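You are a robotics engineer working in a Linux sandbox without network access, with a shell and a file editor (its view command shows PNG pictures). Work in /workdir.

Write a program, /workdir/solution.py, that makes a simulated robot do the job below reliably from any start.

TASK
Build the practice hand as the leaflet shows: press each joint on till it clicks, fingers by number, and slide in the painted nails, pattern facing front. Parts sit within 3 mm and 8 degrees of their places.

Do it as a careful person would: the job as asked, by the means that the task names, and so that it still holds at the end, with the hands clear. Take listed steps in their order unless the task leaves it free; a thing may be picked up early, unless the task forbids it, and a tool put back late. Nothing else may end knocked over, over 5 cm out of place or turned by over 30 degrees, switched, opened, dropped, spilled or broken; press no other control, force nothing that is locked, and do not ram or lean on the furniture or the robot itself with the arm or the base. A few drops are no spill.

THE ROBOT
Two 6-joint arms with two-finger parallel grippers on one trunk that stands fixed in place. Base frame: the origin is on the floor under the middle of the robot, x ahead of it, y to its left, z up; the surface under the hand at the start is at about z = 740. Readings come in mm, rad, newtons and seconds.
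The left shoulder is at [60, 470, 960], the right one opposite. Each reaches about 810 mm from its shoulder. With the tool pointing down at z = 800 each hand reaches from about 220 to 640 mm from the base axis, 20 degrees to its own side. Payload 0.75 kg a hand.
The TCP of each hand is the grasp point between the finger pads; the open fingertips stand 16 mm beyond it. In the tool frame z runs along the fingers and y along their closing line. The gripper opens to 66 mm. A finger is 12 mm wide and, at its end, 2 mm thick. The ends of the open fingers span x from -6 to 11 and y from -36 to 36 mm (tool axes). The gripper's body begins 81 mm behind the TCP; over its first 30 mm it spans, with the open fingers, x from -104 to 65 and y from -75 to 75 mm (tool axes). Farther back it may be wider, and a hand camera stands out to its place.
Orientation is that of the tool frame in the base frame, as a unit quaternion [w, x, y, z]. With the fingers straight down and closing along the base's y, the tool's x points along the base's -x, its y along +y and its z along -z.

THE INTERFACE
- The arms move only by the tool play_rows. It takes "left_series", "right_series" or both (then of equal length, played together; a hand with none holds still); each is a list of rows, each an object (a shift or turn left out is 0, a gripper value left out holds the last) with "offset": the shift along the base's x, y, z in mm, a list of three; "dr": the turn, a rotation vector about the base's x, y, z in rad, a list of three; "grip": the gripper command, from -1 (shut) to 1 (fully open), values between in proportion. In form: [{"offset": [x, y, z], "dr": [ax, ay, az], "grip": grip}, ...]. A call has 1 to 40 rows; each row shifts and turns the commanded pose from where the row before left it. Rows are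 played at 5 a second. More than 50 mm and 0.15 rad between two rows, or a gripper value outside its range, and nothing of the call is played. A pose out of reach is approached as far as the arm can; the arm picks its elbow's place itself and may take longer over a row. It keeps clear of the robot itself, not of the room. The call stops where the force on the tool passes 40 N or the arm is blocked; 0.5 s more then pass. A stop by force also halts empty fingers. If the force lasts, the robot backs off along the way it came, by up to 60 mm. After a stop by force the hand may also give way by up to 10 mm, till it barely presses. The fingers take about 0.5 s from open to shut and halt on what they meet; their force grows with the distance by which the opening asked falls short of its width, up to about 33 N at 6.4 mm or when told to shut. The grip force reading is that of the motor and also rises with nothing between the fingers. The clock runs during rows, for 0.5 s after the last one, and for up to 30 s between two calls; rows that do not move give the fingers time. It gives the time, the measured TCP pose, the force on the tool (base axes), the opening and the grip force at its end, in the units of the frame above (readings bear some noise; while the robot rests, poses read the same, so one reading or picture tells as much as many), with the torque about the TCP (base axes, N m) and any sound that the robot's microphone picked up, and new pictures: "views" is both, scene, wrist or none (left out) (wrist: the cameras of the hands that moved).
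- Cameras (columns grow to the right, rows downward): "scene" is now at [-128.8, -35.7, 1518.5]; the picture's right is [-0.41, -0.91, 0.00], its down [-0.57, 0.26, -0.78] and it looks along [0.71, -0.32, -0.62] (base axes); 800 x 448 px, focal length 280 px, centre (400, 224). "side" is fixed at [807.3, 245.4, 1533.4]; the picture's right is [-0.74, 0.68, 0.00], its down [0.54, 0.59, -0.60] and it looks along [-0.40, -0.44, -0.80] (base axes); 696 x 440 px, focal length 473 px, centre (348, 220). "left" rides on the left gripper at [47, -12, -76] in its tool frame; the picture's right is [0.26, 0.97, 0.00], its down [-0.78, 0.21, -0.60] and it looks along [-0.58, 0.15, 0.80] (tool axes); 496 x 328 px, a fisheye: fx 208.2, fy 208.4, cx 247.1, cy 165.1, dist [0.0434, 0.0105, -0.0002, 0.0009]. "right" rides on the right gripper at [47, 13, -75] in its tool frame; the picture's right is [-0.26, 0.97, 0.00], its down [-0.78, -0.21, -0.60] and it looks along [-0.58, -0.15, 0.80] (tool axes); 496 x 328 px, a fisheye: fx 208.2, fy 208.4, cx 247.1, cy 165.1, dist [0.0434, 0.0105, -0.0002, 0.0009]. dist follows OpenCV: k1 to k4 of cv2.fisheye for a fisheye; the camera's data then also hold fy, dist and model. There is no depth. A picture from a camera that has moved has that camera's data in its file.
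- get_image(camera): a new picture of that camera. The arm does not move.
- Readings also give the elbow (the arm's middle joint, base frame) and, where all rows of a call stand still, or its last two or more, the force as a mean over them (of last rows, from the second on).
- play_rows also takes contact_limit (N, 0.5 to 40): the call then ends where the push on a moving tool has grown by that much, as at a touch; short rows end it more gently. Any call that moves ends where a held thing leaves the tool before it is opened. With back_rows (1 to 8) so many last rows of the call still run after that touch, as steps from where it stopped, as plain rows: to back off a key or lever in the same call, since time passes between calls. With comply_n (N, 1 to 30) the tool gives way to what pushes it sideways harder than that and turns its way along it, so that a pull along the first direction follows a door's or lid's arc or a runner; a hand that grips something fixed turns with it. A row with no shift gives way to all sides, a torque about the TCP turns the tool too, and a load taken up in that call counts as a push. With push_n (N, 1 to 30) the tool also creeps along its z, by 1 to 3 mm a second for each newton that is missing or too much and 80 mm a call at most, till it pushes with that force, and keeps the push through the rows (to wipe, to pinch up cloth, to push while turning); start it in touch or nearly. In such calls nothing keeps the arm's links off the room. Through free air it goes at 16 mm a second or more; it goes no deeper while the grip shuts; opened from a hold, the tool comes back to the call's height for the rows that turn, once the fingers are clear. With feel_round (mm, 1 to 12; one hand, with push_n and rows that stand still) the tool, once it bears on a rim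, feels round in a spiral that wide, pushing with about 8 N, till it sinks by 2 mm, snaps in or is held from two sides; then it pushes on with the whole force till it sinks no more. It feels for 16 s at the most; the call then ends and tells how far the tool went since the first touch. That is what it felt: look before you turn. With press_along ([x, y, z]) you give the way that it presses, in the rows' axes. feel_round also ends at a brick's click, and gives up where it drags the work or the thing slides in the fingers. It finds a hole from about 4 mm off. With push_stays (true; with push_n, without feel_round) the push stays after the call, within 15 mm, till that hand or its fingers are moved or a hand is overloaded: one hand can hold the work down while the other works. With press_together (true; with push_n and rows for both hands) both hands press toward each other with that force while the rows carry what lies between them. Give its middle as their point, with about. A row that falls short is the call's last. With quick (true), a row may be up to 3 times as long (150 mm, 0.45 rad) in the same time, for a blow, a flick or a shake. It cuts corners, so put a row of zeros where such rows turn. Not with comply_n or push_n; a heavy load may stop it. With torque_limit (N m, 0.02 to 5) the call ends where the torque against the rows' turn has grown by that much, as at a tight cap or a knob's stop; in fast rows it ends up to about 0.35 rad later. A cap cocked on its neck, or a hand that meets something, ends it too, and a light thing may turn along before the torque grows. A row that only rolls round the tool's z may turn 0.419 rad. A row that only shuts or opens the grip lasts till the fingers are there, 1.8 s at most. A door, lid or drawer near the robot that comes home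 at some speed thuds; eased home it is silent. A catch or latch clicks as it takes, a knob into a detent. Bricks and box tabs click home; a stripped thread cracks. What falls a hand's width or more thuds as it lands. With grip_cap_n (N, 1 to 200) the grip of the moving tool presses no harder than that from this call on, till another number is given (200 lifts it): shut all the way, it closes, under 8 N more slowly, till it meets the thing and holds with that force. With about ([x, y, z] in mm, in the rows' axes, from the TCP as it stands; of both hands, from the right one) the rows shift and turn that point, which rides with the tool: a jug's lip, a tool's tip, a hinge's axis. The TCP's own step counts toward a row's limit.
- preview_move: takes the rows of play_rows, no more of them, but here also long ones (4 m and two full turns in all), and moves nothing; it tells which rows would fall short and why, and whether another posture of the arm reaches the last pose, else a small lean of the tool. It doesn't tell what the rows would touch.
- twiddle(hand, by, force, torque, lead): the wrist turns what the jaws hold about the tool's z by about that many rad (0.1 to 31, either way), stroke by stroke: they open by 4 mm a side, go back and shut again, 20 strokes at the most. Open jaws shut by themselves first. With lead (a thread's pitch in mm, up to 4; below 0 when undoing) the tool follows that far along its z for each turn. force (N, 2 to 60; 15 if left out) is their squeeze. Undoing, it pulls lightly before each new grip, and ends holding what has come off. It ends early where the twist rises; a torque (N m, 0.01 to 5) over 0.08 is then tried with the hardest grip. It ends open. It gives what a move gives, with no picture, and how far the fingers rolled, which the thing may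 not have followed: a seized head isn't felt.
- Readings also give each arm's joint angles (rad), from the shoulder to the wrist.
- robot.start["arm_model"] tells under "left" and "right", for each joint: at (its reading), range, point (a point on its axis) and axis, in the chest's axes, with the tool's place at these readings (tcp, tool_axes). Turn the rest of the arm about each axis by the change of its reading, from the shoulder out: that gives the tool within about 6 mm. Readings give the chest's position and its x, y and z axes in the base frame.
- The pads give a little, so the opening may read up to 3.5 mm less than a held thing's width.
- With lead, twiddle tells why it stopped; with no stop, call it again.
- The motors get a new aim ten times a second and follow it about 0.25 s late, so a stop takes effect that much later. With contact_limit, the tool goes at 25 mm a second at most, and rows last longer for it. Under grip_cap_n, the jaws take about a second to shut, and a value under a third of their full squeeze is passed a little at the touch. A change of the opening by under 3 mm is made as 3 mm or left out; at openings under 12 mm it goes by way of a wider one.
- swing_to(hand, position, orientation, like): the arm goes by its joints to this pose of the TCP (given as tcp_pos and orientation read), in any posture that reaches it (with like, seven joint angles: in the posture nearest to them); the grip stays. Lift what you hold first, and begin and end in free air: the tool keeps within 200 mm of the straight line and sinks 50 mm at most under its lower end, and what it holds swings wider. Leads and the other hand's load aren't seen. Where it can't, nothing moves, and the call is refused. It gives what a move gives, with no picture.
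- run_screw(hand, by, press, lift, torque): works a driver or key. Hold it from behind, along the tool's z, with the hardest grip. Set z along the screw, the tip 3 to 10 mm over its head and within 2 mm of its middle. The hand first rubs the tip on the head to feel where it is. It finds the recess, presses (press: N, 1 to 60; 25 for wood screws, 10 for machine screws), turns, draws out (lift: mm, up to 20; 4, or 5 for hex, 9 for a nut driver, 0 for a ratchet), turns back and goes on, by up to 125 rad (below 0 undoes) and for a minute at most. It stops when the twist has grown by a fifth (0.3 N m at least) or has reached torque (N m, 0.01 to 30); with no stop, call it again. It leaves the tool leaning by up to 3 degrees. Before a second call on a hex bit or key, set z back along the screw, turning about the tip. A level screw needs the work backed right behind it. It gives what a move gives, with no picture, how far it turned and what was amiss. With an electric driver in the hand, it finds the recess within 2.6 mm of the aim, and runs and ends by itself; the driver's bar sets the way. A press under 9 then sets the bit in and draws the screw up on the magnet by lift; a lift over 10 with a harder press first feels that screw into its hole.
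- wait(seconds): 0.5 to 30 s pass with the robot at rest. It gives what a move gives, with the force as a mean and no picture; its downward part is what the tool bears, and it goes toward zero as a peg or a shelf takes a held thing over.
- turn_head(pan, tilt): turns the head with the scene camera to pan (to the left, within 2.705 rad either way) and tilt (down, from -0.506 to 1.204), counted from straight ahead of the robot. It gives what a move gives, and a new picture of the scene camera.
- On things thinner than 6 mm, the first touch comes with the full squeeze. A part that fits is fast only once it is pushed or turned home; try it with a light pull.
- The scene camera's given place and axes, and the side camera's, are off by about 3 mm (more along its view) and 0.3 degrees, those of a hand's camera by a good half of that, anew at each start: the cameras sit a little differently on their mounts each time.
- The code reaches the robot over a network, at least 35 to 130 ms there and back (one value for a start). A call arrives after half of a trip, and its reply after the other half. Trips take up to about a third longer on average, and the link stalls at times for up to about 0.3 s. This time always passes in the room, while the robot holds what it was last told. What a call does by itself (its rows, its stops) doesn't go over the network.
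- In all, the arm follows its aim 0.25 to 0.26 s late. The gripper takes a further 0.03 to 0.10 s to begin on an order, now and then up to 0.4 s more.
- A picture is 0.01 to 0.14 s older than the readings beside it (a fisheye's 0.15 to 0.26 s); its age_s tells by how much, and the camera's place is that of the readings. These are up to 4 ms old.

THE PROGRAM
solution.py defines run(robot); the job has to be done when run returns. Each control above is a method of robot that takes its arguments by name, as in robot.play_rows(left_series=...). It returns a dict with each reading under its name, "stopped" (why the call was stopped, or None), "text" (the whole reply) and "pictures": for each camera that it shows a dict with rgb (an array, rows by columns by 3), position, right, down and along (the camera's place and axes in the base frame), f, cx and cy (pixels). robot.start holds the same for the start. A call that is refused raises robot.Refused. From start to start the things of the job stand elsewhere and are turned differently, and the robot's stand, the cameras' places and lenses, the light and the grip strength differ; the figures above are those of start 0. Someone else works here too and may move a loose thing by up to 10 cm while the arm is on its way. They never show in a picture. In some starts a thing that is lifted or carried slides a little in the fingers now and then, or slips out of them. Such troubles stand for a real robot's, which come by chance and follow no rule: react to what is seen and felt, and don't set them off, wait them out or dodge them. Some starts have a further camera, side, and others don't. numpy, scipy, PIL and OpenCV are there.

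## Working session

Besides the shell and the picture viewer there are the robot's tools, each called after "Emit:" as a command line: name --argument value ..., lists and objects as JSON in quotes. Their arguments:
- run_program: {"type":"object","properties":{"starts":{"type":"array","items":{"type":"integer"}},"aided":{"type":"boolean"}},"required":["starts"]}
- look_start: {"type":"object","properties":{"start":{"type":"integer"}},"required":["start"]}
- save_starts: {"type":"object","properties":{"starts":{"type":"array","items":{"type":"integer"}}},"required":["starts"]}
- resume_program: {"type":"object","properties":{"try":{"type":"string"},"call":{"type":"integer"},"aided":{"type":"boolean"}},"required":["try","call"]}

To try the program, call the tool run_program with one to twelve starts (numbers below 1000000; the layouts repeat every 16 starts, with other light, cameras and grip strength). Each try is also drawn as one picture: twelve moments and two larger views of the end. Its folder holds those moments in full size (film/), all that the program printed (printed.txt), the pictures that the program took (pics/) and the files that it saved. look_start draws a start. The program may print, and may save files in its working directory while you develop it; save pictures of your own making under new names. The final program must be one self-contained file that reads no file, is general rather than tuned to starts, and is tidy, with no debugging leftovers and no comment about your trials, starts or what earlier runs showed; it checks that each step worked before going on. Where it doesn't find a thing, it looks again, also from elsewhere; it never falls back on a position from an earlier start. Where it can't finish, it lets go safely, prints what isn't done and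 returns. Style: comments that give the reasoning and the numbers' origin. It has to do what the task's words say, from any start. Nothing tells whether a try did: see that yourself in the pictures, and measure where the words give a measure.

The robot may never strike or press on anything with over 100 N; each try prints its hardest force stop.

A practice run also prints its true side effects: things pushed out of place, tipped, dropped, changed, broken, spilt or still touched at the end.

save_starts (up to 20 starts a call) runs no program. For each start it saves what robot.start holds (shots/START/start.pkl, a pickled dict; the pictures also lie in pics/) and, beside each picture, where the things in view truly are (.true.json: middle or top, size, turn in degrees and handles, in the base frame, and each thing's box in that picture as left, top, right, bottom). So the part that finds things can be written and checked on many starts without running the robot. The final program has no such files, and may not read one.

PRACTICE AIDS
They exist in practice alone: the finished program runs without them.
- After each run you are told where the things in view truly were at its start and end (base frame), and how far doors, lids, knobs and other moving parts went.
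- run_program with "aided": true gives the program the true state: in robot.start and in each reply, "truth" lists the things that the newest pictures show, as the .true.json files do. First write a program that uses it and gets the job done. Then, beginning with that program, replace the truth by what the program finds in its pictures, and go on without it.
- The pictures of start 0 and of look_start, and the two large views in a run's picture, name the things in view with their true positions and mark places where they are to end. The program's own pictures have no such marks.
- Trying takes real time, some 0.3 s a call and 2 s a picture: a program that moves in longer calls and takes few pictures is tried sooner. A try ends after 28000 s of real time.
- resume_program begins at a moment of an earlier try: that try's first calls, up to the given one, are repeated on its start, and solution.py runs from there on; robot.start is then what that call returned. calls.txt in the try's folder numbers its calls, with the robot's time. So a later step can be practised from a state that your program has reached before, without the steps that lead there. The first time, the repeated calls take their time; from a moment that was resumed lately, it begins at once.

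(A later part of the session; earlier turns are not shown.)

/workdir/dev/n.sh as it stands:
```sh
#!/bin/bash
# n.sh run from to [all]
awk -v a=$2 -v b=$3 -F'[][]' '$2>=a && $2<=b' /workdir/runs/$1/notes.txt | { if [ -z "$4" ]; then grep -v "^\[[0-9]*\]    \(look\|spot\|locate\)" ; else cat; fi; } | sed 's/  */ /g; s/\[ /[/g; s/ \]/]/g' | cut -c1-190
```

```bash
cd /workdir; cat src/c_vision.py
```

```text
# ---------------------------------------------------------------- fitting shapes to pictures

# log(R / G) and log(B / G) of the coloured things, against white; measured in the hands' pictures.
HUES = {'skin': (0.21, -0.17), 'green': (-0.2, -0.12), 'orange': (0.55, -0.25), 'blue': (-0.3, 0.19),
        'pink': (0.4, 0.2), 'purple': (0.22, 0.52), 'board': (-0.1, 0.08), 'table': (-0.035, 0.055)}


def hue_of(colours):
    logs = np.log(colours + 2)
    return logs[..., [0, 2]] - logs[..., [1]]


def shows(hues, paint):
    """Whether each hue is that of a paint.

    Its direction tells the paint; its depth may be half or twice as much, as shade deepens it and gloss pales it.
    """
    share = (hues @ [1, 1j]) / (np.asarray(paint) @ [1, 1j])
    return (np.abs(np.angle(share)) < 0.42) & (np.abs(share) > 0.55) & (np.abs(share) < 1.9)


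def glossed(hues):
    """Whether each hue may be that of skin under a glare, which leaves a quarter of its difference from the table's."""
    way = np.subtract(HUES['skin'], HUES['table'])
    return ((hues - HUES['table']) @ way > 0.25 * way @ way) & ~shows(hues, HUES['skin'])


def edge_probes():
    """For each pair of paints, the mix of R, G and B that rises from the second to the first.

    Hue is used where it differs, as shadows leave it alone. Where neither hue nor
    brightness differs much, the edge's sign is open and it counts for little.
    """
    colours = np.array(list(PAINT.values()), float)
    bright = colours.mean(1)
    hue = colours / bright[:, None]
    by_hue = hue[:, None] - hue[None]
    by_light = np.log(bright[:, None] / bright[None])
    coloured = norm(by_hue, axis=2) > 0.25
    vague = ~coloured & (np.abs(by_light) <= 0.3)
    return np.where(coloured[..., None], unit(by_hue), np.where(vague, 1, np.sign(by_light))[..., None] / 3), vague


PROBE, VAGUE = edge_probes()
TELLING_HUE = np.array([HUES[name] if name in HUES and norm(HUES[name]) > 0.2 else (9, 9) for name in PAINT])
GAMMA = 1.4    # undoes enough of the tone curve that bright things measure no wider than they are


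def camera_pose(picture):
    """The camera's axes are given rounded, so they are set square first."""
    u, _, v = np.linalg.svd(np.c_[picture['right'], picture['down'], picture['along']])
    pose = shift(*picture['position'])
    pose[:3, :3] = u @ v
    return pose


class View:
    """A picture, the frame of its camera and the bodies that are expected in it."""

    def __init__(self, picture, frame, bodies, tints=()):
        self.image = picture['rgb'].astype(np.float32)
        self.tint = np.median(tints, axis=0) if len(tints) else np.zeros(2)
        self.frame, self.bodies = frame, list(bodies)
        self.focal = np.array([picture['f'], picture.get('fy', picture['f'])])
        self.centre = np.array([picture['cx'], picture['cy']])
        self.fisheye = picture.get('dist')

    def bend(self, angle):
        """The factor of OpenCV's fisheye model."""
        return np.polyval(np.r_[self.fisheye[::-1], 1], angle ** 2)

    def project(self, points):
        """Pixels of points that are given in the camera's axes."""
        if self.fisheye is None:
            return self.centre + self.focal * points[:, :2] / np.maximum(points[:, 2:], 1)
        aside = np.hypot(points[:, X], points[:, Y]) + 1e-9
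        angle = np.arctan2(aside, points[:, Z])
        return self.centre + self.focal * points[:, :2] * (angle * self.bend(angle) / aside)[:, None]

    def pixels(self, points):
        """The same for points in the base's axes."""
        return self.project(apply(inv(self.frame.world()), points))

    def rays(self, pixels):
        flat = (pixels - self.centre) / self.focal
        if self.fisheye is None:
            return unit(np.c_[flat, np.ones(len(flat))])
        angle = radius = norm(flat, axis=1) + 1e-9
        for _ in range(6):
            angle = radius / self.bend(angle)
        return np.c_[flat * (np.sin(angle) / radius)[:, None], np.cos(angle)]

    def inside(self, pixels, margin=4):
        within = ((pixels > margin) & (pixels < np.array(self.image.shape[1::-1]) - 1 - margin)).all(1)
        # The fisheye's picture is black outside a circle of 235 px.
        return within if self.fisheye is None else within & (norm(pixels - self.centre, axis=1) < 235 - margin)

    def cast(self, rays, bodies=None):
        """Depth, paint and body number of what each ray meets first."""
        camera = self.frame.world()
        depth, paint, owner = np.full(len(rays), 1e4), np.full(len(rays), INK['room']), np.full(len(rays), -1)
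        for number, body in enumerate(self.bodies if bodies is None else bodies):
            local = inv(body.world()) @ camera
            turned = rays @ local[:3, :3].T
            for solid in body.solids:
                reach = solid.hit(local[:3, 3], turned)
                nearer = reach < depth
                depth[nearer], paint[nearer], owner[nearer] = reach[nearer], solid.paint, number
        return depth, paint, owner

    def outline(self, bodies, gap=3.):
        """Points some px apart on the visible edges of bodies, with normals and the paints on both sides."""
        found = []
        for number, body in enumerate(bodies):
            seen = inv(self.frame.world()) @ body.world()
            eye = inv(seen)[:3, 3]
            for shape in body.shapes:
                edges = shape.outline(eye)
                if not len(edges):
                    continue
                start, end = shape.points[edges[:, 0]], shape.points[edges[:, 1]]
                length = self.focal[0] * np.arccos(np.clip((unit(start - eye) * unit(end - eye)).sum(1), -1, 1))
                length = np.minimum(length, np.sqrt(60 * length))    # long straight edges need few points
                run = np.r_[0, np.cumsum(length)]
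                pitch = np.clip(run[-1] / 16, 1, gap)
                at = np.arange(pitch / 2, run[-1], pitch)
                edge = np.searchsorted(run, at) - 1
                local = start[edge] + (end - start)[edge] * ((at - run[edge]) / length[edge])[:, None]
                paints = (shape.inner, shape.outer) if isinstance(shape, Mark) else (-1, -1)
                found.append((local, apply(seen, local), unit((end - start)[edge]) @ seen[:3, :3].T,
                              np.tile([number, self.bodies.index(body), *paints], (len(at), 1))))
        if not found:
            return None
        local, point, tangent, tag = map(np.concatenate, zip(*found))
        keep = self.inside(self.project(point)) & (point[:, Z] > 10) & (norm(point, axis=1) > 30)
        local, point, tangent, tag = local[keep], point[keep], tangent[keep], tag[keep]
        pixel, distance = self.project(point), norm(point, axis=1)
        normal = unit(self.project(point + 0.01 * tangent) - pixel)[:, ::-1] * [1, -1]
        rays = np.vstack([unit(point), self.rays(pixel + 1.2 * normal), self.rays(pixel - 1.2 * normal)])
        depth, paint, owner = (a.reshape(3, -1) for a in self.cast(rays))
        mark = tag[:, 2] >= 0
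        inner, outer = np.where(mark, tag[:, 2], paint[1]), np.where(mark, tag[:, 3], paint[2])
        keep = depth[0] > distance - np.where(mark, 1.5, 0.3)
        # Leave out what grazes something in front, and edges between equal paints.
        in_front = (owner[1:] != tag[:, 1]) & (depth[1:] < distance - 6)
        keep &= ~(in_front & (paint[1:] != INK['table']) & (paint[1:] != INK['board'])).any(0)
        keep &= (inner != outer) | (np.abs(depth[1] - depth[2]) > 12) & (inner == INK['skin'])
        if not keep.any():
            return None
        own = owner[1:] == tag[:, 1]
        outward = np.where(own[0] == own[1], np.sign(depth[1] - depth[2]), own[1] * 2 - 1) * ~mark
        found = {'local': local, 'pixel': pixel, 'normal': normal, 'body': tag[:, 0], 'outward': outward,
                 'doubt': np.hypot(1, 0.4 * self.focal[0] / distance),    # the shapes are true to about 0.2 mm
                 'probe': PROBE[inner, outer], 'vague': VAGUE[inner, outer],
                 'hue': TELLING_HUE[np.where(outward > 0, outer, inner)]}
        return {name: values[keep] for name, values in found.items()}

    def find_edges(self, outline, reach):
        """Offset along each normal (px) of the best edge within reach, and how much it counts."""
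        offsets = np.arange(-reach - 1.5, reach + 1.6, 0.5)
        normal = outline['normal'][:, None]
        across = outline['pixel'][:, None] + normal * offsets[:, None]
        colour = sum(cv2.remap(self.image, (across + k * normal[..., ::-1] * [1, -1]).astype(np.float32), None,
                               cv2.INTER_CUBIC, borderMode=cv2.BORDER_REPLICATE) for k in (-1, 0, 1)) / 3
        colour = np.maximum(colour, 1) / np.exp(np.insert(self.tint, 1, 0))
        level = colour.mean((1, 2), keepdims=True)
        # Steps count against the light round them, but less in the dark (under 25 of 255), where grain makes them.
        light = colour ** GAMMA / (colour ** GAMMA).mean((1, 2), keepdims=True) * level / (level + 25)
        rise = (light[:, 4:] + light[:, 3:-1] - light[:, 1:-3] - light[:, :-4]) / (2 * GAMMA)
        slope = (rise * outline['probe'][:, None]).sum(2)
        slope = np.where(outline['vague'][:, None], np.abs(slope), slope)
        # What lies behind a part may have any colour; failing a clear edge, any step counts where its paint ends.
        painted = np.pad(shows(hue_of(colour), outline['hue'][:, None]) * 1, ((0, 0), (2, 2)), 'edge')
        ends = (painted[:, :-8] - painted[:, 8:]) * outline['outward'][:, None] > 0
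        failing = ends.any(1) & (slope.max(1) < 0.06)
        slope[failing] = (0.4 * norm(rise, axis=2) * cv2.dilate(np.uint8(ends), np.ones((1, 5))))[failing]
        middle, offsets = slope[:, 1:-1], offsets[3:-3]
        peak = (middle >= slope[:, :-2]) & (middle > slope[:, 2:])
        score = peak * np.minimum(middle, 0.15 + 0.2 * middle) * np.exp(-0.5 * (offsets / reach) ** 2)
        best = score.argmax(1)
        before, top, after = (slope[np.arange(len(best)), best + k] for k in range(3))
        # A step of 2.5 % may be grain; from 8.5 % on it counts in full. A parabola gives the fraction of a pixel.
        weight = np.clip((top - 0.025) / 0.06, 0, 1) * (score.max(1) > 0) * np.where(outline['vague'], 0.3, 1)
        offset = offsets[best] + 0.25 * (before - after) / np.minimum(before - 2 * top + after, -1e-9)
        return np.where(weight > 0, offset, 0), weight

    def best_shift(self, outline, reach):
        """The shift of the whole outline (px) that lays it on the most edges."""
        stride = 2 if reach > 12 else 1
        image = cv2.GaussianBlur(self.image, (0, 0), 0.6 + 0.6 * stride)
        level = cv2.blur(image.mean(2), (7, 7))[..., None] + 25
        slopes = np.dstack([cv2.Sobel(image, cv2.CV_32F, *d) / level for d in ((1, 0), (0, 1))]) * (1 + stride) / 6
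        slopes = np.pad(slopes, ((reach, reach), (reach, reach), (0, 0)))
        steps = np.arange(-reach, reach + 1, stride)
        votes = np.zeros((len(steps), len(steps)))
        sure = ~outline['vague']
        for (u, v), normal, probe in zip(np.round(outline['pixel'][sure]).astype(int), outline['normal'][sure],
                                         outline['probe'][sure]):
            window = slopes[v:v + 2 * reach + 1:stride, u:u + 2 * reach + 1:stride]
            votes += np.clip(window @ np.outer(normal, probe).ravel(), -0.05, 0.12)
        votes -= 0.1 * max(votes.max(), 1e-6) * (steps ** 2 + steps[:, None] ** 2) / reach ** 2
        row, column = np.unravel_index(votes.argmax(), votes.shape)
        return steps[[column, row]]

    def equations(self, outline, bodies, goal, frames):
        """How each outline point moves with each frame's pose and each body's swelling; how far its goal is (px)."""
        camera = self.frame.world()
        placed = np.array([body.world() for body in bodies])[outline['body']]
        world = np.einsum('nij,nj->ni', placed[:, :3, :3], outline['local']) + placed[:, :3, 3]
        point = apply(inv(camera), world)
        pixel, normal = self.project(point), outline['normal']
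        slope = np.stack([((self.project(point + 0.01 * e) - pixel) * normal).sum(1) / 0.01 for e in np.eye(3)], 1)
        slope = slope @ camera[:3, :3].T
        columns = []
        for frame in frames:
            sign = np.array([(frame in body.chain()) - (frame in self.frame.chain()) for body in bodies])
            pose = frame.world()
            columns.append(np.c_[slope @ pose[:3, :3], np.cross(world - pose[:3, 3], slope) @ pose[:3, :3]]
                           * sign[outline['body'], None])
        columns.append(np.eye(len(bodies))[outline['body']] * outline['outward'][:, None])
        return np.hstack(columns), ((goal - pixel) * normal).sum(1)


def spread(mm, degrees, axes=np.eye(4)):
    """Inverse covariance of a pose that is known to so many mm and degrees (one number or one for each axis).

    With axes, the pose itself, the numbers count in its parent's axes instead of its own.
    """
    turned = np.kron(np.eye(2), axes[:3, :3])
    return turned.T @ np.diag(1 / np.r_[np.broadcast_to(mm, 3), rad(np.broadcast_to(degrees, 3))] ** 2) @ turned


def sliding(mm, degrees):
    """What is known of a thing that may have slid and turned so far on a level top."""
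    return spread((mm, mm, 0.02), (0.02, 0.02, degrees))


class Fit:
    """Moves frames till the outlines of bodies lie on the edges in the views.

    free gives each frame that may move the inverse covariance of its present pose, or of its home. Edges are
    sought within each of reaches (px) in turn, after a shift of the whole outline by up to search (px). Blur
    makes a body look some 0.3 px wider or narrower; that is fitted too, or it would pass for distance.
    """

    def __init__(self, views, bodies, free, reaches=(5, 3, 2), search=0):
        self.frames, self.bodies = list(free), list(bodies)
        before = [frame.pose if frame.home is None else frame.home for frame in self.frames]
        prior = block_diag(*free.values(), np.eye(len(bodies)) / 0.3 ** 2)
        self.swelling = np.zeros(len(bodies))
        for stage, reach in enumerate(reaches):
            matches = []
            for view in views:
                outline = view.outline(self.bodies)
                if outline:
                    if search and not stage:
                        outline['pixel'] += view.best_shift(outline, search)
                    offset, weight = view.find_edges(outline, reach)
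                    matches.append((view, outline, outline['pixel'] + outline['normal'] * offset[:, None], weight))
            for k in range(5):
                self.normal = prior.copy()
                pull = -prior @ np.concatenate([untwist(inv(b) @ f.pose) for b, f in zip(before, self.frames)]
                                               + [self.swelling])
                scale = max(0.45, 0.3 * reach * 0.7 ** k)    # px; wider misses count less and less
                self.hits, self.tried = np.zeros((2, len(self.bodies)))
                self.marks = 0      # points of marks that were found, less those that weren't
                self.misses = []    # px, of the edges that were found
                self.matched = []   # for each point, faint edges included, whether it lies on its edge
                for view, outline, goal, weight in matches:
                    slopes, miss = view.equations(outline, self.bodies, goal, self.frames)
                    miss -= self.swelling[outline['body']] * outline['outward']
                    doubt = scale * outline['doubt']
                    trust = weight / (2 * doubt) ** 2 / (1 + (miss / doubt) ** 2 * bool(k or stage))
                    self.normal += (slopes.T * trust) @ slopes
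                    pull += slopes.T @ (trust * miss)
                    sure = ~outline['vague']
                    self.misses += list(miss[sure & (weight > 0)])
                    hit = (weight > 0) & (np.abs(miss) < 0.8 * outline['doubt'])
                    self.matched += list(hit)
                    np.add.at(self.tried, outline['body'], sure)
                    np.add.at(self.hits, outline['body'], sure & hit)
                    self.marks += (2 * hit - 1)[sure & (outline['outward'] == 0)].sum()
                change = np.linalg.solve(self.normal, pull)
                self.swelling += change[6 * len(free):]
                for frame, six in zip(self.frames, change[:6 * len(free)].reshape(-1, 6)):
                    frame.pose = frame.pose @ twist(six)

    def share(self, body=None):
        """The part of a body's outline (or of all) that lies on edges."""
        pick = slice(None) if body is None else self.bodies.index(body)
        return np.sum(self.hits[pick]) / max(np.sum(self.tried[pick]), 1)

    def merit(self):
        """For comparing guesses: the outline that is found less that which isn't; marks tell the most."""
        return 2 * self.hits.sum() - self.tried.sum() + 2 * self.marks

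    def information(self, frame):
        """The inverse covariance of a frame's fitted pose, whatever the others' are."""
        i = 6 * self.frames.index(frame)
        return np.linalg.inv(np.linalg.inv(self.normal)[i:i + 6, i:i + 6])
```

```bash
cd /workdir; cat src/d_arm.py; cat dev/rig.py
```

```text
# ---------------------------------------------------------------- one arm

OPEN, FULL_SQUEEZE = 66., 200    # the jaws' widest opening, and the grip_cap_n that lifts the cap
# Dead band of each joint (rad): how far its aim has to turn back before it follows. These
# lie at the low end of the measured bands, since too much would overshoot. Joint 2 carries
# the arm, so its band is given for a reach of 500 mm and grows with the reach.
BAND = np.array([9, 21, 13, 3.5, 3, 10]) / 1000
# Stiffness of the joints (N mm a rad), from pressing on the table.
STIFFNESS = np.array([240, 240, 240, 150, 150, 150]) * 1000.
STILL = [np.zeros(6)] * 3    # after three such rows the arm is within 0.2 mm of its rest
# What the calibration may find: joint offsets, sag of joints 2, 3 and 5, the shoulder's shift and turn, and
# the camera's shift and turn on its mount. Together they allow the 2 to 6 degrees of the robot's description.
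TOLERANCES = np.r_[0.03, 0.03, 0.03, 0.08, 0.04, 0.04, 0.015, 0.015, 0.015, 6, 6, 6, 0.008, 0.008, 0.002,
                   1.5, 1.5, 1.5, 0.004, 0.004, 0.004]


class Trouble(Exception):
    """A step that didn't work out; it may be tried anew."""


class Stopped(Trouble):
    """The robot ended a move early."""


class Arm:
    """Moves an arm in true coordinates, which its camera teaches it."""

    def __init__(self, robot, hand):
        self.robot, self.hand = robot, hand
        self.slack = np.zeros(6)          # where each aim stands in its dead band, from -0.5 to 0.5
        self.aim = None                   # the joints' aims, while the tool bears on something
        self.anchor = None                # the tool's reading from before it did so
        self.bands = BAND.copy()
        self.errors = np.zeros(len(TOLERANCES))
        self.sightings = []
        self.correction = np.eye(4)       # what the last picture showed beyond the calibration
        self.tool = Frame(np.eye(4))
        self.camera = Frame(np.eye(4), self.tool)
        self.jaws = [Frame(np.eye(4), self.tool, jaw_shapes(side)) for side in (1, -1)]
        self.tints = []
        self.clicked = False
        self.squeeze = FULL_SQUEEZE
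        self.take(robot.start)
        self.mount = inv(self.read) @ camera_pose(robot.start['pictures'][hand])
        self.camera.pose = self.mount

    def take(self, reply):
        """Takes over the readings of a reply."""
        w, x, y, z = reply[self.hand + '_orientation']
        self.read = shift(*reply[self.hand + '_tcp_pos'])
        self.read[:3, :3] = Rotation.from_quat([x, y, z, w]).as_matrix()
        self.q = np.delete(reply[self.hand + '_joint angles'], 2)
        self.width = reply[self.hand + '_gripper_width']
        self.force = np.array(reply[self.hand + '_wrist_force'])
        self.reply = reply
        self.tool.pose = self.correction @ self.modelled(self.q, self.read, self.errors)
        for jaw, side in zip(self.jaws, (1, -1)):
            jaw.pose = shift(y=side * self.width / 2)

    # Calibration

    def joint_errors(self, q, errors):
        """True minus read joint angles; the sag follows each link's lever."""
        upper, lower = np.sin(q[..., 1] + ELBOW_KINK), np.sin(q[..., 1] + q[..., 2])
        wrist = np.sin(q[..., 1] + q[..., 2] + q[..., 4] * np.cos(q[..., 3]))
        none = 0 * upper
        return errors[:6] + np.stack([none, errors[6] * (upper + 0.6 * lower - 1.3), errors[7] * (lower - 0.9), none,
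                                      errors[8] * (wrist - 0.5), none], -1)

    def base_error(self, errors):
        at = shift(*shoulder(self.hand))
        return at @ twist(errors[9:15]) @ inv(at)

    def modelled(self, q, read, errors):
        """The true pose of the tool for a reading of it."""
        true = forward(self.hand, q + self.joint_errors(q, errors))
        return self.base_error(errors) @ true @ inv(forward(self.hand, q)) @ read

    def pose_at(self, q):
        """The true pose of the tool at these joint readings."""
        return self.base_error(self.errors) @ forward(self.hand, q + self.joint_errors(q, self.errors))

    def joints_for(self, pose, *longest):
        """The joint readings at which the tool truly has this pose."""
        true = inverse(self.hand, inv(self.base_error(self.errors)) @ pose, *longest)
        return true - self.joint_errors(true, self.errors)

    def learn(self, information):
        """Adds the pose in which a picture showed the camera to the calibration."""
        seen = self.camera.world()
        # The calibration leaves about 0.5 mm and 0.2 degrees, however sharp a picture is.
        floor = np.linalg.inv(spread(0.5, 0.2))
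        weight = np.linalg.cholesky(np.linalg.inv(np.linalg.inv(information) + floor)).T
        # Only the newest picture of each posture is kept, so that no posture outweighs the others.
        self.sightings = [s for s in self.sightings if norm(s[0] - self.q) > 0.15][-60:]
        self.sightings.append((self.q, self.read, inv(seen @ inv(self.camera.pose)), self.camera.pose, weight))
        q, read, back, mount, weights = map(np.array, zip(*self.sightings))

        def misses(errors):
            off = back @ self.modelled(q, read, errors) @ self.mount @ twist(errors[15:]) @ inv(mount)
            return np.einsum('nij,nj->ni', weights, untwist(off))

        for _ in range(3 if len(q) < 10 else 1):
            miss = misses(self.errors)
            slopes = np.stack([(misses(self.errors + 0.01 * e) - miss) / 0.01 for e in np.diag(TOLERANCES)], -1)
            trust = 1 / (1 + (miss ** 2).sum(1) / 30 * (len(q) > 4))    # a good picture's six squares add up to 6
            normal = np.einsum('nia,n,nib->ab', slopes, trust, slopes) + np.eye(len(TOLERANCES))
            pull = np.einsum('nia,n,ni->a', slopes, trust, miss) + self.errors / TOLERANCES
            self.errors = self.errors - TOLERANCES * np.linalg.solve(normal, pull)
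        self.camera.pose = self.mount @ twist(self.errors[15:])
        self.tool.pose = seen @ inv(self.camera.pose)
        self.believe()

    def believe(self):
        """Keeps the tool's pose as pictures have just shown it for the moves near here."""
        self.correction = self.tool.pose @ inv(self.modelled(self.q, self.read, self.errors))

    # Motion

    def at(self, point):
        return apply(self.tool.pose, point)

    def band(self, q):
        reach = norm((forward(self.hand, q)[:3, 3] - shoulder(self.hand))[:2])
        return self.bands * [1, reach / 500, 1, 1, 1, 1]

    def play(self, steps, opening=None, **options):
        """Plays rows of shift and turn, and listens for a click."""
        if self.aim is not None:
            self.aim = inverse(self.hand, functools.reduce(stepped, steps, forward(self.hand, self.aim)))
        rows = [{'offset': np.round(s[:3], 3).tolist(), 'dr': np.round(s[3:], 5).tolist()} for s in steps]
        if opening is not None:    # the jaws get 0.4 s before the arm moves
            rows = [{'grip': float(np.clip(2 * opening / OPEN - 1, -1, 1))}, {'offset': [0, 0, 0]}] + rows
        for first in range(0, len(rows), 40):
            reply = self.robot.play_rows(**{self.hand + '_series': rows[first:first + 40]}, **options)
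            self.take(reply)
            self.clicked |= any(line.startswith('heard') and ('snap' in line or 'click' in line)
                                for line in reply['text'].split('\n'))
            if reply['stopped'] or 'out of reach' in reply['text']:
                self.slack, self.aim = np.zeros(6), None
                raise Stopped('the %s hand was stopped: %s' % (self.hand, reply['stopped'] or 'out of reach'))

    def follow(self, path, pace=1., **options):
        """Goes along straight lines in joint space through the given joint angles.

        Wherever a joint turns back, its aim first crosses the dead band.
        """
        if not len(path):
            return
        aims, now, self.aim = [self.q + self.slack * self.band(self.q)], self.q, None
        for q in path:
            band = self.band(q)
            slack = np.clip(self.slack + 6 * (q - now) / band, -0.5, 0.5)
            aims += [aims[-1] + (slack - self.slack) * band + 0.02 * (q - now), q + slack * band]
            now, self.slack = q, slack
        fine = np.concatenate([np.linspace(a, b, 30)[:-1] for a, b in zip(aims, aims[1:])] + [aims[-1:]])
        poses = forward(self.hand, fine)
        # A row may be 50 mm and 0.15 rad long; the joints, too, are kept to small steps.
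        cost = np.max([norm(np.diff(poses[:, :3, 3], axis=0), axis=1) / 44,
                       norm(untwist(poses[1:] @ inv(poses[:-1]))[:, 3:], axis=1) / 0.13,
                       np.abs(np.diff(fine, axis=0)).max(1) / 0.16], 0) / pace
        run = np.r_[0, np.cumsum(cost + 1e-9)]
        # The first and last rows are half as long, to start and stop softly.
        count = int(run[-1]) + 2
        at = np.r_[0, (np.arange(count - 1) + 0.5) / (count - 1), 1] * run[-1]
        poses = forward(self.hand, np.stack([np.interp(at, run, column) for column in fine.T], 1))
        # The farther the arm reaches, the lower it hangs: 0.038 mm a mm, measured.
        poses[:, Z, 3] += 0.038 * norm((poses[:, :3, 3] - shoulder(self.hand))[:, :2], axis=1)
        if np.abs(now - self.q).max() > 0.4:
            self.correction = np.eye(4)    # it only holds near the posture of its picture
        self.play([step_between(a, b) for a, b in zip(poses, poses[1:])] + STILL, **options)

    def line_to(self, pose):
        """Joint angles along a straight line from the tool to a true pose."""
        step = step_between(self.tool.pose, pose)
        count = int(max(norm(step[:3]) / 15, norm(step[3:]) / 0.1)) + 1
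        path = self.joints_for(np.array([stepped(self.tool.pose, step * k / count) for k in range(count + 1)]))
        return path[1:] - path[0] + self.q

    def glide(self, pose, pace=0.4, **options):
        """A short, straight move at under half the pace."""
        self.follow(self.line_to(pose), pace, **options)

    def command_for(self, by, point):
        """The shift to ask for so that a point of the tool shifts by so much, and each joint's share of it.

        The aim isn't turned for this: turns come out some 5 mrad off, shifts don't.
        """
        slopes, band = jacobian(self.hand, self.q, point), self.band(self.q)
        joints_per_mm = np.linalg.inv(slopes)[:, :3]
        step = np.array(by, float)
        for _ in range(400):
            asked = joints_per_mm @ step
            lost = np.clip(asked, (-0.5 - self.slack) * band, (0.5 - self.slack) * band)
            miss = by - slopes[:3] @ (asked - lost)
            step += 0.3 * unit(miss) * max(0, norm(miss) - 0.45)    # less isn't worth turning a joint back for
        return step, asked - lost, lost / band

    def nudge(self, by, point=(0, 0, 0)):
        """Shifts a point of the tool, allowing for the joints' dead bands; returns what adapt learns from."""
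        step, turned, taken_up = self.command_for(by, point)
        before, count = self.q, int(norm(step) / 6) + 1
        self.slack = self.slack + taken_up
        self.play([np.r_[step / count, 0, 0, 0]] * count + STILL)
        return turned, self.q - before, taken_up

    def adapt(self, meant, turned, taken_up):
        """Learns from how far the three large joints turned in a nudge through free air."""
        way = np.sign(meant) * [1, 1, 1, 0, 0, 0]
        # One that hasn't stirred is still short of its band's end; one that turned back shows the band's width.
        stuck = (np.abs(turned) < 0.0005) & (np.abs(meant) > 0.0007)
        self.slack = self.slack - 0.15 * way * stuck
        wider = (0.4 * (meant - turned) * way + 0.12 * self.bands * np.abs(way) * stuck) * (np.abs(taken_up) > 0.8)
        self.bands = np.clip(self.bands + wider, 0.7 * BAND, 1.6 * BAND)

    def lower(self, point, place, within, shares=(0.3, 0.35, 0.45, 0.55, 1)):
        """Brings a point of the tool down to a true place, mending its sideways miss on the way, unless it is held up.

        Joint 2 has the widest dead band, and going down in steps never turns it back.
        """
        for attempt in range(2):
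            if attempt:
                self.nudge(place - self.at(point) + 11 * UP, point)
            for share in shares:
                miss = place - self.at(point)
                if share == 1 and miss[Z] > -0.5 and norm(miss[:2]) < within:
                    break
                down = min(share * miss[Z], -0.8)
                turns = self.nudge([miss[X], miss[Y], down], point)
                lag = (self.at(point) - place + miss)[Z] - down
                if lag > 4 and self.force[Z] > 6:    # more than the joints' friction accounts for
                    note('LAG', lag, self.force)    # DEV
                    return self.play([np.r_[lag * UP, 0, 0, 0]] + STILL)
                self.adapt(*turns)
            if norm((place - self.at(point))[:2]) < 1.5 * within:
                break

    def brace(self):
        """From here on the tool may be held up by something, so its aim is kept track of."""
        self.aim, self.anchor = self.q + self.slack * self.band(self.q), self.read

    def bear(self, point, force):
        """Presses a point of the tool with a force on what it touches.

        The joints are springs of about 2 mm a newton in all, so the aim lies far beyond the tool. Each
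        gets the lag that its share of the force takes; a plain shift would press askew by 35 degrees.
        """
        if self.aim is None:
            self.brace()
        slopes = jacobian(self.hand, self.q, point)
        self.slack = np.clip(600 * np.linalg.solve(slopes, np.r_[unit(force), 0, 0, 0]), -0.5, 0.5)
        # The tool stays where the work has pushed it, but not turned: a part is a hinge between the pads.
        rest = self.q + np.linalg.solve(slopes, np.r_[0, 0, 0, step_between(self.read, self.anchor)[3:]])
        aim = rest + self.slack * self.band(self.q) + force @ slopes[:3] / STIFFNESS
        poses = forward(self.hand, np.linspace(self.aim, aim, int(np.abs(aim - self.aim).max() / 0.012) + 2))
        self.play([step_between(a, b) for a, b in zip(poses, poses[1:])] + STILL)

    def ease(self, point):
        """Stops pressing."""
        self.bear(point, np.zeros(3))
        self.aim = None

    def touch_down(self, point):
        """Lowers a point of the tool till it lags 2 mm behind its aim, then lets it rest there with 1 N.

        So light a touch is lost in the friction of the force readings, but it shows in the pose.
        """
        self.brace()
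        owed = 0
        for _ in range(12):
            was = self.at(point)[Z]
            self.nudge(-1.5 * UP, point)
            owed = max(0, owed + 1.5 - (was - self.at(point)[Z]))
            if owed > 2:
                break
        self.bear(point, -UP)

    def grip(self, opening, squeeze=None):
        """The squeeze (N) lasts till another is given."""
        if squeeze in (None, self.squeeze):
            return self.play(STILL[:2], opening)
        self.squeeze = squeeze
        self.play(STILL * 2, opening, grip_cap_n=squeeze)

    def picture(self):
        """A picture at rest: the fisheye's are up to 0.26 s old, so the arm first stands still for a row."""
        self.play(STILL[:1], views='wrist')
        return self.reply['pictures'][self.hand]
from dbg import *
import sol,traceback
KIND={'cuff':'cuff','palm':'palm','fingertip':'tip','finger':'finger','thumb':'finger','nail':'nail'}
def fmt(t):
    if isinstance(t,str): return t
    return str(np.round(np.array(t,float)*([1,1,1,57.3,57.3,57.3] if np.size(t)==6 else 1),1))
def log(*things):
    with open('notes.txt','a') as f: f.write('[%d] '%R[0].n+' '.join(fmt(t) for t in things if not (isinstance(t,str) and not t))+'\n')
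R=[None];sol.note=log
class Quiet(Spy):
    def __getattr__(s,k):
        if k.startswith('__'): raise AttributeError(k)
        def f(**kw):
            r=getattr(s._r,k)(**kw);s.n+=1
            ex=[l[:170] for l in r['text'].split('\n') if l and not l.startswith(('left_','right_','time_s','chest','head','left joints','right joints','truth','stops so far','pictures','taken'))]
            if ex or r.get('stopped'): log('TEXT',str(ex),str(r.get('stopped'))[:40])
            if r.get('truth'): s.truth=r['truth']
            with open('calls.pkl','ab') as g: pickle.dump((s.n,k,kw,{a:b for a,b in r.items() if a not in('pictures','text')}),g)
            return r
        return f
def bname(s,b): return getattr(b,'name','board' if b is s.board else 'stand' if b is s.stand else 'jaw%d'%(1 if b.solids[0].middle[1]>0 else -1))
class Rig(Job):
    def view(s,arm):
        v=super().view(arm);v.file='pics/%03d_%s.png'%(s.robot.n,arm.hand);return v
    def trace(s,tag,V,fitted):
        with open('trace.pkl','ab') as f:
            pickle.dump((s.robot.n,tag,[(getattr(v,'file',None),v.frame.world(),[(bname(s,b),b.world(),b in fitted) for b in v.bodies]) for v in V]),f)
    def seen(s,arm,view,fit,before):
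        V=view if isinstance(view,list) else [view];s.trace('look',V,fit.bodies)
        log('   look',arm.hand[0],' '.join('%s %d/%d'%(bname(s,b).replace(' ','')[:7],h,t) for b,h,t in zip(fit.bodies,fit.hits,fit.tried) if t>5),step_between(before,arm.tool.pose),'stand',untwist(s.stand.pose)[[0,1,5]]*[1,1,57.3])
    def located(s,views,part,fits,fit,before):
        s.trace('locate',views,[part])
        log('   locate',part.name,'%d/%d'%(fit.hits.sum(),fit.tried.sum()),'' if fit.share()>=FOUND else 'FAILED',untwist(inv(before)@part.pose),str([int(f[0]) for f in fits]) if fits[1:] else '')
    def checkpoint(s,joint):
        r=s.robot;s.call=r.n;log('=====',joint.name,'t=%d'%s.arms[0].reply['time_s'])
        bodies=s.parts+s.missing;G=[p.grasps for p in bodies];f=s.floor
        for a in s.arms+[s]: a.robot=None
        for p in bodies: p.grasps=None;p.clouds={}
        s.floor=None;s.overview=True;s.board.clouds={};s.stand.clouds={}
        pickle.dump(s,open('s%04d.pkl'%r.n,'wb'));s.floor=f
        for a in s.arms+[s]: a.robot=r
        for p,g in zip(bodies,G): p.grasps=g
def spotline(J): return ', '.join('%s %d %.2f'%(n,m,sh) for n,(m,sh,M) in sorted(J.items(),key=lambda x:-x[1][0])[:4])
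def told(s,spot,J): log('   spot',spot,spotline(J))
Search.told=told
def load_state(path):
    s=pickle.load(open('/workdir/runs/'+path,'rb'))
    for p in s.parts+s.missing:
        q=Part(p.kind,p.number);p.grasps,p.shapes,p.solids,p.length=q.grasps,q.shapes,q.solids,q.length
        for k,v in vars(q).items(): vars(p).setdefault(k,v)
        if vars(p).pop('fixed',False): p.home=p.pose
    if isinstance(s.stations,list):
        s.stations={Joint('nail',j.number,j.onto,j.seat@turn(Z,rad(a)),10,False):abs(a)/3 for j in s.stations for a in ((0,-4,4) if j.number else (0,))}
    for f in [j for a in s.arms for j in zip(a.jaws,(1,-1))]: f[0].shapes=f[0].solids=jaw_shapes(f[1]);f[0].clouds={}
    vars(s).setdefault('doubtful',[]);vars(s).setdefault('overview',True);vars(s).setdefault('cut',0)
    for p in s.parts+s.missing:
        if p.grasp is not None and 'pinch' not in p.grasp.dtype.names:
            g=np.zeros(1,GRASP)
            for k in p.grasp.dtype.names: g[k]=p.grasp[k]
            p.grasp=g
    for a in s.arms:
        vars(a).setdefault('squeeze',200)
        if 'casts' in vars(a): a.tints=a.casts
    for a in s.arms:
        for f in [a.tool,a.camera]+a.jaws+[s.board,s.stand]: vars(f).setdefault('home',None)
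    s.lay_floor();return s
def resume(robot,path):
    robot=R[0]=Quiet(robot);s=load_state(path);robot.n=s.call
    for a in s.arms+[s]: a.robot=robot
    for a in s.arms: a.take(robot.start)
    return s
def go(robot,path=None,until=None,most=4):
    t=time.time()
    if path: job=resume(robot,path)
    else: R[0]=Quiet(robot);job=Rig(R[0])
    class Done(Exception): pass
    cp=Rig.checkpoint;count={}
    def checkpoint(s,j):
        cp(s,j);count[j.name]=count.get(j.name,0)+1
        if j.name==until or count[j.name]>(most.get(j.name,10) if isinstance(most,dict) else most): raise Done
    Rig.checkpoint=checkpoint
    try:
        if path: job.survey=lambda:None;Rig.survey=lambda s:None;del job.survey
        job.attempt(job.work);job.finish()
    except Done: print('stopped early')
    except Exception: print(traceback.format_exc()[-900:])
    print('calls',R[0].n,'real %d s'%(time.time()-t),'cpu %d'%time.process_time())
def dropping(numbers):
    "opens the jaws part way along the first carry of these nails"
    todo=dict(numbers)
    def go_(s,arm,pose,at_least=0.):
        p=s.held(arm)
        if p and p.kind=='nail' and p.number in todo:
            u=todo.pop(p.number);up,across=way_to(arm,pose,s.relief([p],[arm_cloud(s.other(arm))]),apply(p.pose,p.cloud(4)),at_least)
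            Q=np.array([arm.q]+up+across);run=np.r_[0,np.cumsum(norm(np.diff(Q,axis=0),axis=1))];k=np.searchsorted(run,u*run[-1])
            arm.follow(list(Q[1:k])+[np.array([np.interp(u*run[-1],run,c) for c in Q.T])]);arm.grip(30);log('DROPPED',p.name,p.middle());raise Stopped('dropped on purpose')
        return Job.go(s,arm,pose,at_least)
    Rig.go=go_
def dropping_any(counts,seed,lift=0):
    "opens the jaws part way along the carries of these parts to their seats"
    todo=dict(counts);rng=np.random.default_rng(seed)
    def go_(s,arm,pose,at_least=0.):
        p=s.held(arm)
        if p and todo.get(p.name,0)>0 and (pose@p.pose)[2,3]>790 and at_least==0:
            todo[p.name]-=1
            u=rng.uniform(.15,1);up,across=way_to(arm,pose,s.relief([p],[arm_cloud(s.other(arm))]),apply(p.pose,p.cloud(4)),at_least)
            Q=np.array([arm.q]+up+across);run=np.r_[0,np.cumsum(norm(np.diff(Q,axis=0),axis=1))];k=np.searchsorted(run,u*run[-1])
            path=list(Q[1:k])+[np.array([np.interp(u*run[-1],run,c) for c in Q.T])]
            # the jaws open while the arm still moves
            play=arm.play
            def play2(steps,opening=None,**o):
                rows=[{'offset':np.round(t[:3],3).tolist(),'dr':np.round(t[3:],5).tolist()} for t in steps][-40:]
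                rows[max(0,len(rows)-7)]['grip']=1.
                arm.take(s.robot.play_rows(**{arm.hand+'_series':rows}))
            arm.play=play2
            try: arm.follow(path)
            finally: del arm.play
            arm.slack=np.zeros(6);log('DROPPED',p.name,'u=%.2f'%u,p.middle());raise Stopped('dropped on purpose')
        return Job.go(s,arm,pose,at_least)
    Rig.go=go_
def keep_sights():
    def fm(s,sights):
        if any(p.losses for p in s.missing):
            S=[(v.file,v.frame.pose,[b.pose for b in v.fixtures[2:]]) for v in sights]
            pickle.dump((S,s.board.pose,s.stand.pose,[(p.name,p.world()) for p in s.parts],[(p.name,p.pose) for p in s.missing],s.robot.truth),open('f%04d.pk'%s.robot.n,'wb'))
        Job.find_missing(s,sights)
    Rig.find_missing=fm
```

```bash
cd /workdir; dev/n.sh 069_start217 310 400 all | cut -c1-220 | head -120
```

```text
[310] look r board 76/107 stand 8/9 [1. 0.3 -0.7 0.1 0.2 -0.1] stand [-1.2 -0.5 -1.9]
[312] look r board 100/105 stand 34/34 palm 6/6 [0.8 -0.2 -0.1 0.2 -0. -0.2] stand [-1.8 0.6 -1.6]
[314] look r board 93/97 [-0.1 0.4 -1.1 0.2 0. -0.4] stand [-1.8 0.6 -1.6]
[316] look r board 84/106 stand 20/21 [0.1 0.8 -0.5 -0.1 -0.3 0.1] stand [-2.6 -0. -1.5]
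[318] look r board 127/150 stand 33/34 palm 31/36 [0.2 0.3 0.1 -0.1 -0.1 0.] stand [-2. 0.4 -1.6]
[320] look r board 106/123 [-0.1 0.7 -1. 0.1 -0.2 0.1] stand [-2. 0.4 -1.6]
[320] gone tip [539. -233.1 765.8]
[320] spot [560. -252.] tip 383 0.89
[320] spot [582. 46.] tip 267 0.89, finger 2 146 0.61
[320] spot [694. -270.] tip 396 0.92
[320] spot [508. -384.] tip 306 0.93
[320] spot [560. -172.] tip 278 0.93
[320] spot [492. -242.] finger 2 201 0.78, tip 89 0.73
[320] found tip [559.9 -251.9 757.8] lying
[320] found tip [582.5 46.6 757.1] lying
[320] found tip [694.8 -270.5 748.8] lying
[320] found tip [505.3 -382.4 749.7] lying
[320] found tip [560. -171. 757.] lying
[320] found finger 2 [492.2 -241.1 757.2] lying
[320] finger 2 [492.2 -241.1 757.2] right 6.9 az-9 t0 [-6.9 -11.3 19.1] makeshift
[322] look r board 147/161 stand 26/27 [-0.6 -0.1 1. -0.1 0. 0.1] stand [-2.2 0.1 -1.6]
[322] locate finger 2 75/82 [-0.1 0. -0.2 0.1 -0.6 2.1] [89, 18, 6, -35, 25, -19, 16, 82, 70, 4, 2, 22]
[326] reached [-1.4 -0.3 -0.5 -0.4 0.4 0.6] [2.3 1.6 -1.2]
[327] gripped 17.0 [1.8 0.8 -0.1]
[329] look r board 27/119 [-0.4 0.2 -0.2 -0.1 0.2 0.2] stand [-2.2 0.1 -1.6]
[329] locate finger 2 7/42 FAILED [-0.3 -0. 0.3 -0.5 -0.1 -133.9] [-92, -76, -58, -103, -52, -68, -97, -88, -103, -85, -80, -73, -95]
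[329] locate finger 2 82/93 [12.7 -6.7 1.9 -18.9 -39.6 1.6] [-41, -96, -73, -35, -102, -112, -37, 84, 6, -95, -68, -140, -133, -89]
[329] in hand [2.8 1.9 -1.1 -3.2 -0.5 -43.8]
[331] look r board 17/34 stand 9/38 palm 0/10 [1. 0.5 0.3 -0.1 -0. 0.1] stand [-2.1 0. -1.6]
[331] locate finger 2 99/111 [0.4 0.4 0.2 0. -0.7 0.9]
[334] put [-0.3 0.3 -0. -0.3 0.3 -0.1] [0.7 2.8 3.2] at [390. -60. 748.9] az154 t4 lying
[336] finger 2 [390. -60. 748.9] left 1.7 az-90 t45H [-2.7 -4.6 32.3]
[339] look l board 0/22 stand 0/25 [0. -0. 0. -0. -0. -0.] stand [-2.1 0. -1.6]
[339] locate finger 2 85/94 [-4.3 2.6 1. -0.8 -0.2 -23.6] [70, 45, 17, -18, 45, 20, 64, 73, 30, 8, 42, 34, 78]
[343] reached [0.2 -0.2 0.8 0.6 0.6 0.1] [-2.1 2.3 1.7]
[344] gripped 17.0 [-2.4 3.1 2.4]
[346] look l board 1/10 stand 0/31 [0. 0. 0. -0. -0. 0.] stand [-2.1 0. -1.6]
[346] locate finger 2 97/114 [0.2 0.8 0.2 0. -0.2 -5.] [112, 25, 5, -73, 39, -32, -12, 108, -5, 6, -30, 33]
[346] in hand [-1.6 0.4 0.8 3.6 0.4 3.4]
[348] stand? [21. 0. 14. 10.] [40. 0. 214. 55.]
[348] look l board 21/32 palm 149/172 finger1 53/61 [0.2 1.3 -0.3 0.3 -0.2 0.6] stand [1.7 -9.7 -3.8]
[349] watch az90 t72 220.0
[351] look r board 31/49 palm 26/27 [0.7 0.1 -0.1 0.1 -0.4 -0.] stand [1.9 -9.4 -3.6]
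[352] locate finger 2 96/126 [0.1 0.2 -0.3 -1.1 -0.2 -1.1] [94, -16, -30, -79, 1, 0, -18, 93, -34, -13, -78, -8]
[352] look l board 51/87 palm 201/227 finger1 47/52 finger2 97/126 [-0. -0.5 0.3 0. -0.1 -0.] stand [1.7 -9. -3.6]
[352] miss [1.6 0.6 0. 0.1 -1.6 1.5]
[354] look r board 33/49 palm 25/26 [0.3 -0.1 -0.2 -0. -0.2 0.2] stand [1.6 -8.6 -3.5]
[355] locate finger 2 98/126 [-0.1 0.1 -0.1 0.1 0.1 0.1]
[355] look l board 55/83 palm 198/222 finger1 44/49 finger2 99/127 [0.3 0.1 0.1 0. -0.1 0.1] stand [1.6 -8.4 -3.5]
[355] miss [-0.3 -1.3 1.9 -0.3 0.1 0.3]
[361] look r board 33/48 palm 25/26 [0.3 -0.1 0. -0. -0.1 0.2] stand [1.5 -8. -3.5]
[362] locate finger 2 99/126 [0.1 -0.2 0.1 0.1 -0.1 0.]
[362] look l board 57/83 palm 229/263 finger1 52/64 finger2 99/126 [0.1 0.1 -0.3 0. 0. 0.2] stand [1.5 -7.9 -3.5]
[362] check [0.5 1.7 0.2 -0.2 -0. 0.3]
[363] to 12.3 [-0.3 1.3 13.9] [1. -3.7 -0.5] owed 1.6
[364] to 11.9 [0.6 -0.3 12.] [4.9 -5.2 0.8] owed 1.7
[365] to 10.0 [-0.8 -0.5 8.] [5.7 -9.1 -0.2] owed 0.0
[366] to 6.0 [0.1 0. 5.1] [4.8 -6.5 -0.1] owed 0.0
[367] to 0.0 [0.1 0.5 1.5] [4.7 -7.3 3.3] owed 1.5
[368] to -0.5 [0.1 0.6 1.5] [3.9 -6.8 2.6] owed 3.5
[369] to -0.5 [0.4 0.6 1.6] [2. -2.6 2.5] owed 5.6
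[370] to -0.4 [0.5 0.6 1.5] [4.9 -5.7 5.6] owed 7.5
[371] to -0.5 [0.6 0.5 1.5] [5.3 -6.7 5.5] owed 9.5
[372] bear 6.0 [0.3 0.6 1.2] [2.3 -4.6 10.5] [-0.5 0.5 0.9]
[373] bear 12.0 [0.2 0.6 1.] [-0.2 -1.8 14.8] [-0.7 0.6 0.9]
[374] TEXT ['heard: snap'] None
[374] bear 18.0 [0.2 0.3 -0.] [0.5 -0.9 18.7] [-0.8 0.6 1.1]
[375] on finger 2 [-0.2 -0.1 0.6 0. 0.1 -0.6] click
[378] look r board 34/47 palm 26/27 finger2 28/39 [0.7 0.2 -0.1 0. -0.2 0.1] stand [2.2 -7.9 -2.8]
[378] ===== finger 3 t=821
[378] finger 3 [476.2 -313.5 774.4] right 0.9 az59 t37 [3.3 -1.9 24.9]
[381] look r board 37/174 stand 5/19 palm 47/59 finger1 7/10 finger2 10/17 [1.4 3.5 -1.2 0.1 -0.3 -0.3] stand [2. -8.1 -3.4]
[381] gone finger 3 [476.2 -313.5 774.4]
[381] gone finger 5 [475.8 -233.5 765.4]
[381] TROUBLE the finger 5 is not where it was
[383] ===== finger 3 t=832
[385] look r board 42/184 stand 10/12 [2.5 1.5 0.1 0.6 -0.7 0.5] stand [-1.4 -7.8 -3.4]
[387] look r board 50/214 [0.7 0.6 0.7 0.6 -0.4 -0.3] stand [-1.4 -7.8 -3.4]
[389] look r board 69/228 stand 34/40 palm 50/53 finger2 12/21 [1.6 1.5 -0.8 -0. -0.6 0.] stand [-1.1 -6.5 -3.8]
[391] look r board 51/206 stand 3/7 [1.8 2.6 0.6 0.6 -0.9 0.4] stand [-1.9 -6.9 -3.8]
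[393] look r board 55/196 stand 43/45 palm 31/34 [3. 2. -0.1 0.1 -0.8 1.4] stand [-1.8 -8.1 -3.1]
[395] look r board 37/210 stand 21/21 palm 20/24 [0.6 1.4 -0.4 0.2 -0.2 0.5] stand [-1.9 -8.5 -3.1]
[397] look r board 56/240 stand 47/48 palm 55/57 finger2 15/27 [0.7 4.1 -1.5 0.1 -0.4 0.] stand [-1.4 -8.1 -4.]
[399] look r board 49/217 stand 31/32 palm 108/120 finger2 10/16 [2.2 0.8 -0.9 0. -0.8 -0.1] stand [0.5 -5.7 -3.9]
[399] gone finger 4 [475.6 -193.5 771.8]
[399] spot [544. -256.] finger 5 -11 0.44
[399] spot [546. -176.] finger 5 184 0.69
[399] spot [462. -194.] finger 4 300 0.91, finger 3 118 0.72, finger 5 -30 0.43
[399] spot [458. -314.] finger 3 528 0.95, finger 4 107 0.66
[399] found finger 5 [545.6 -176.9 757.2] lying
[399] found finger 4 [461.2 -194.2 772.]
[399] found finger 3 [458.1 -314. 774.2]
[399] finger 3 [458.1 -314. 774.2] right 0.5 az73 t37 [0.2 -0.1 28.1]
```

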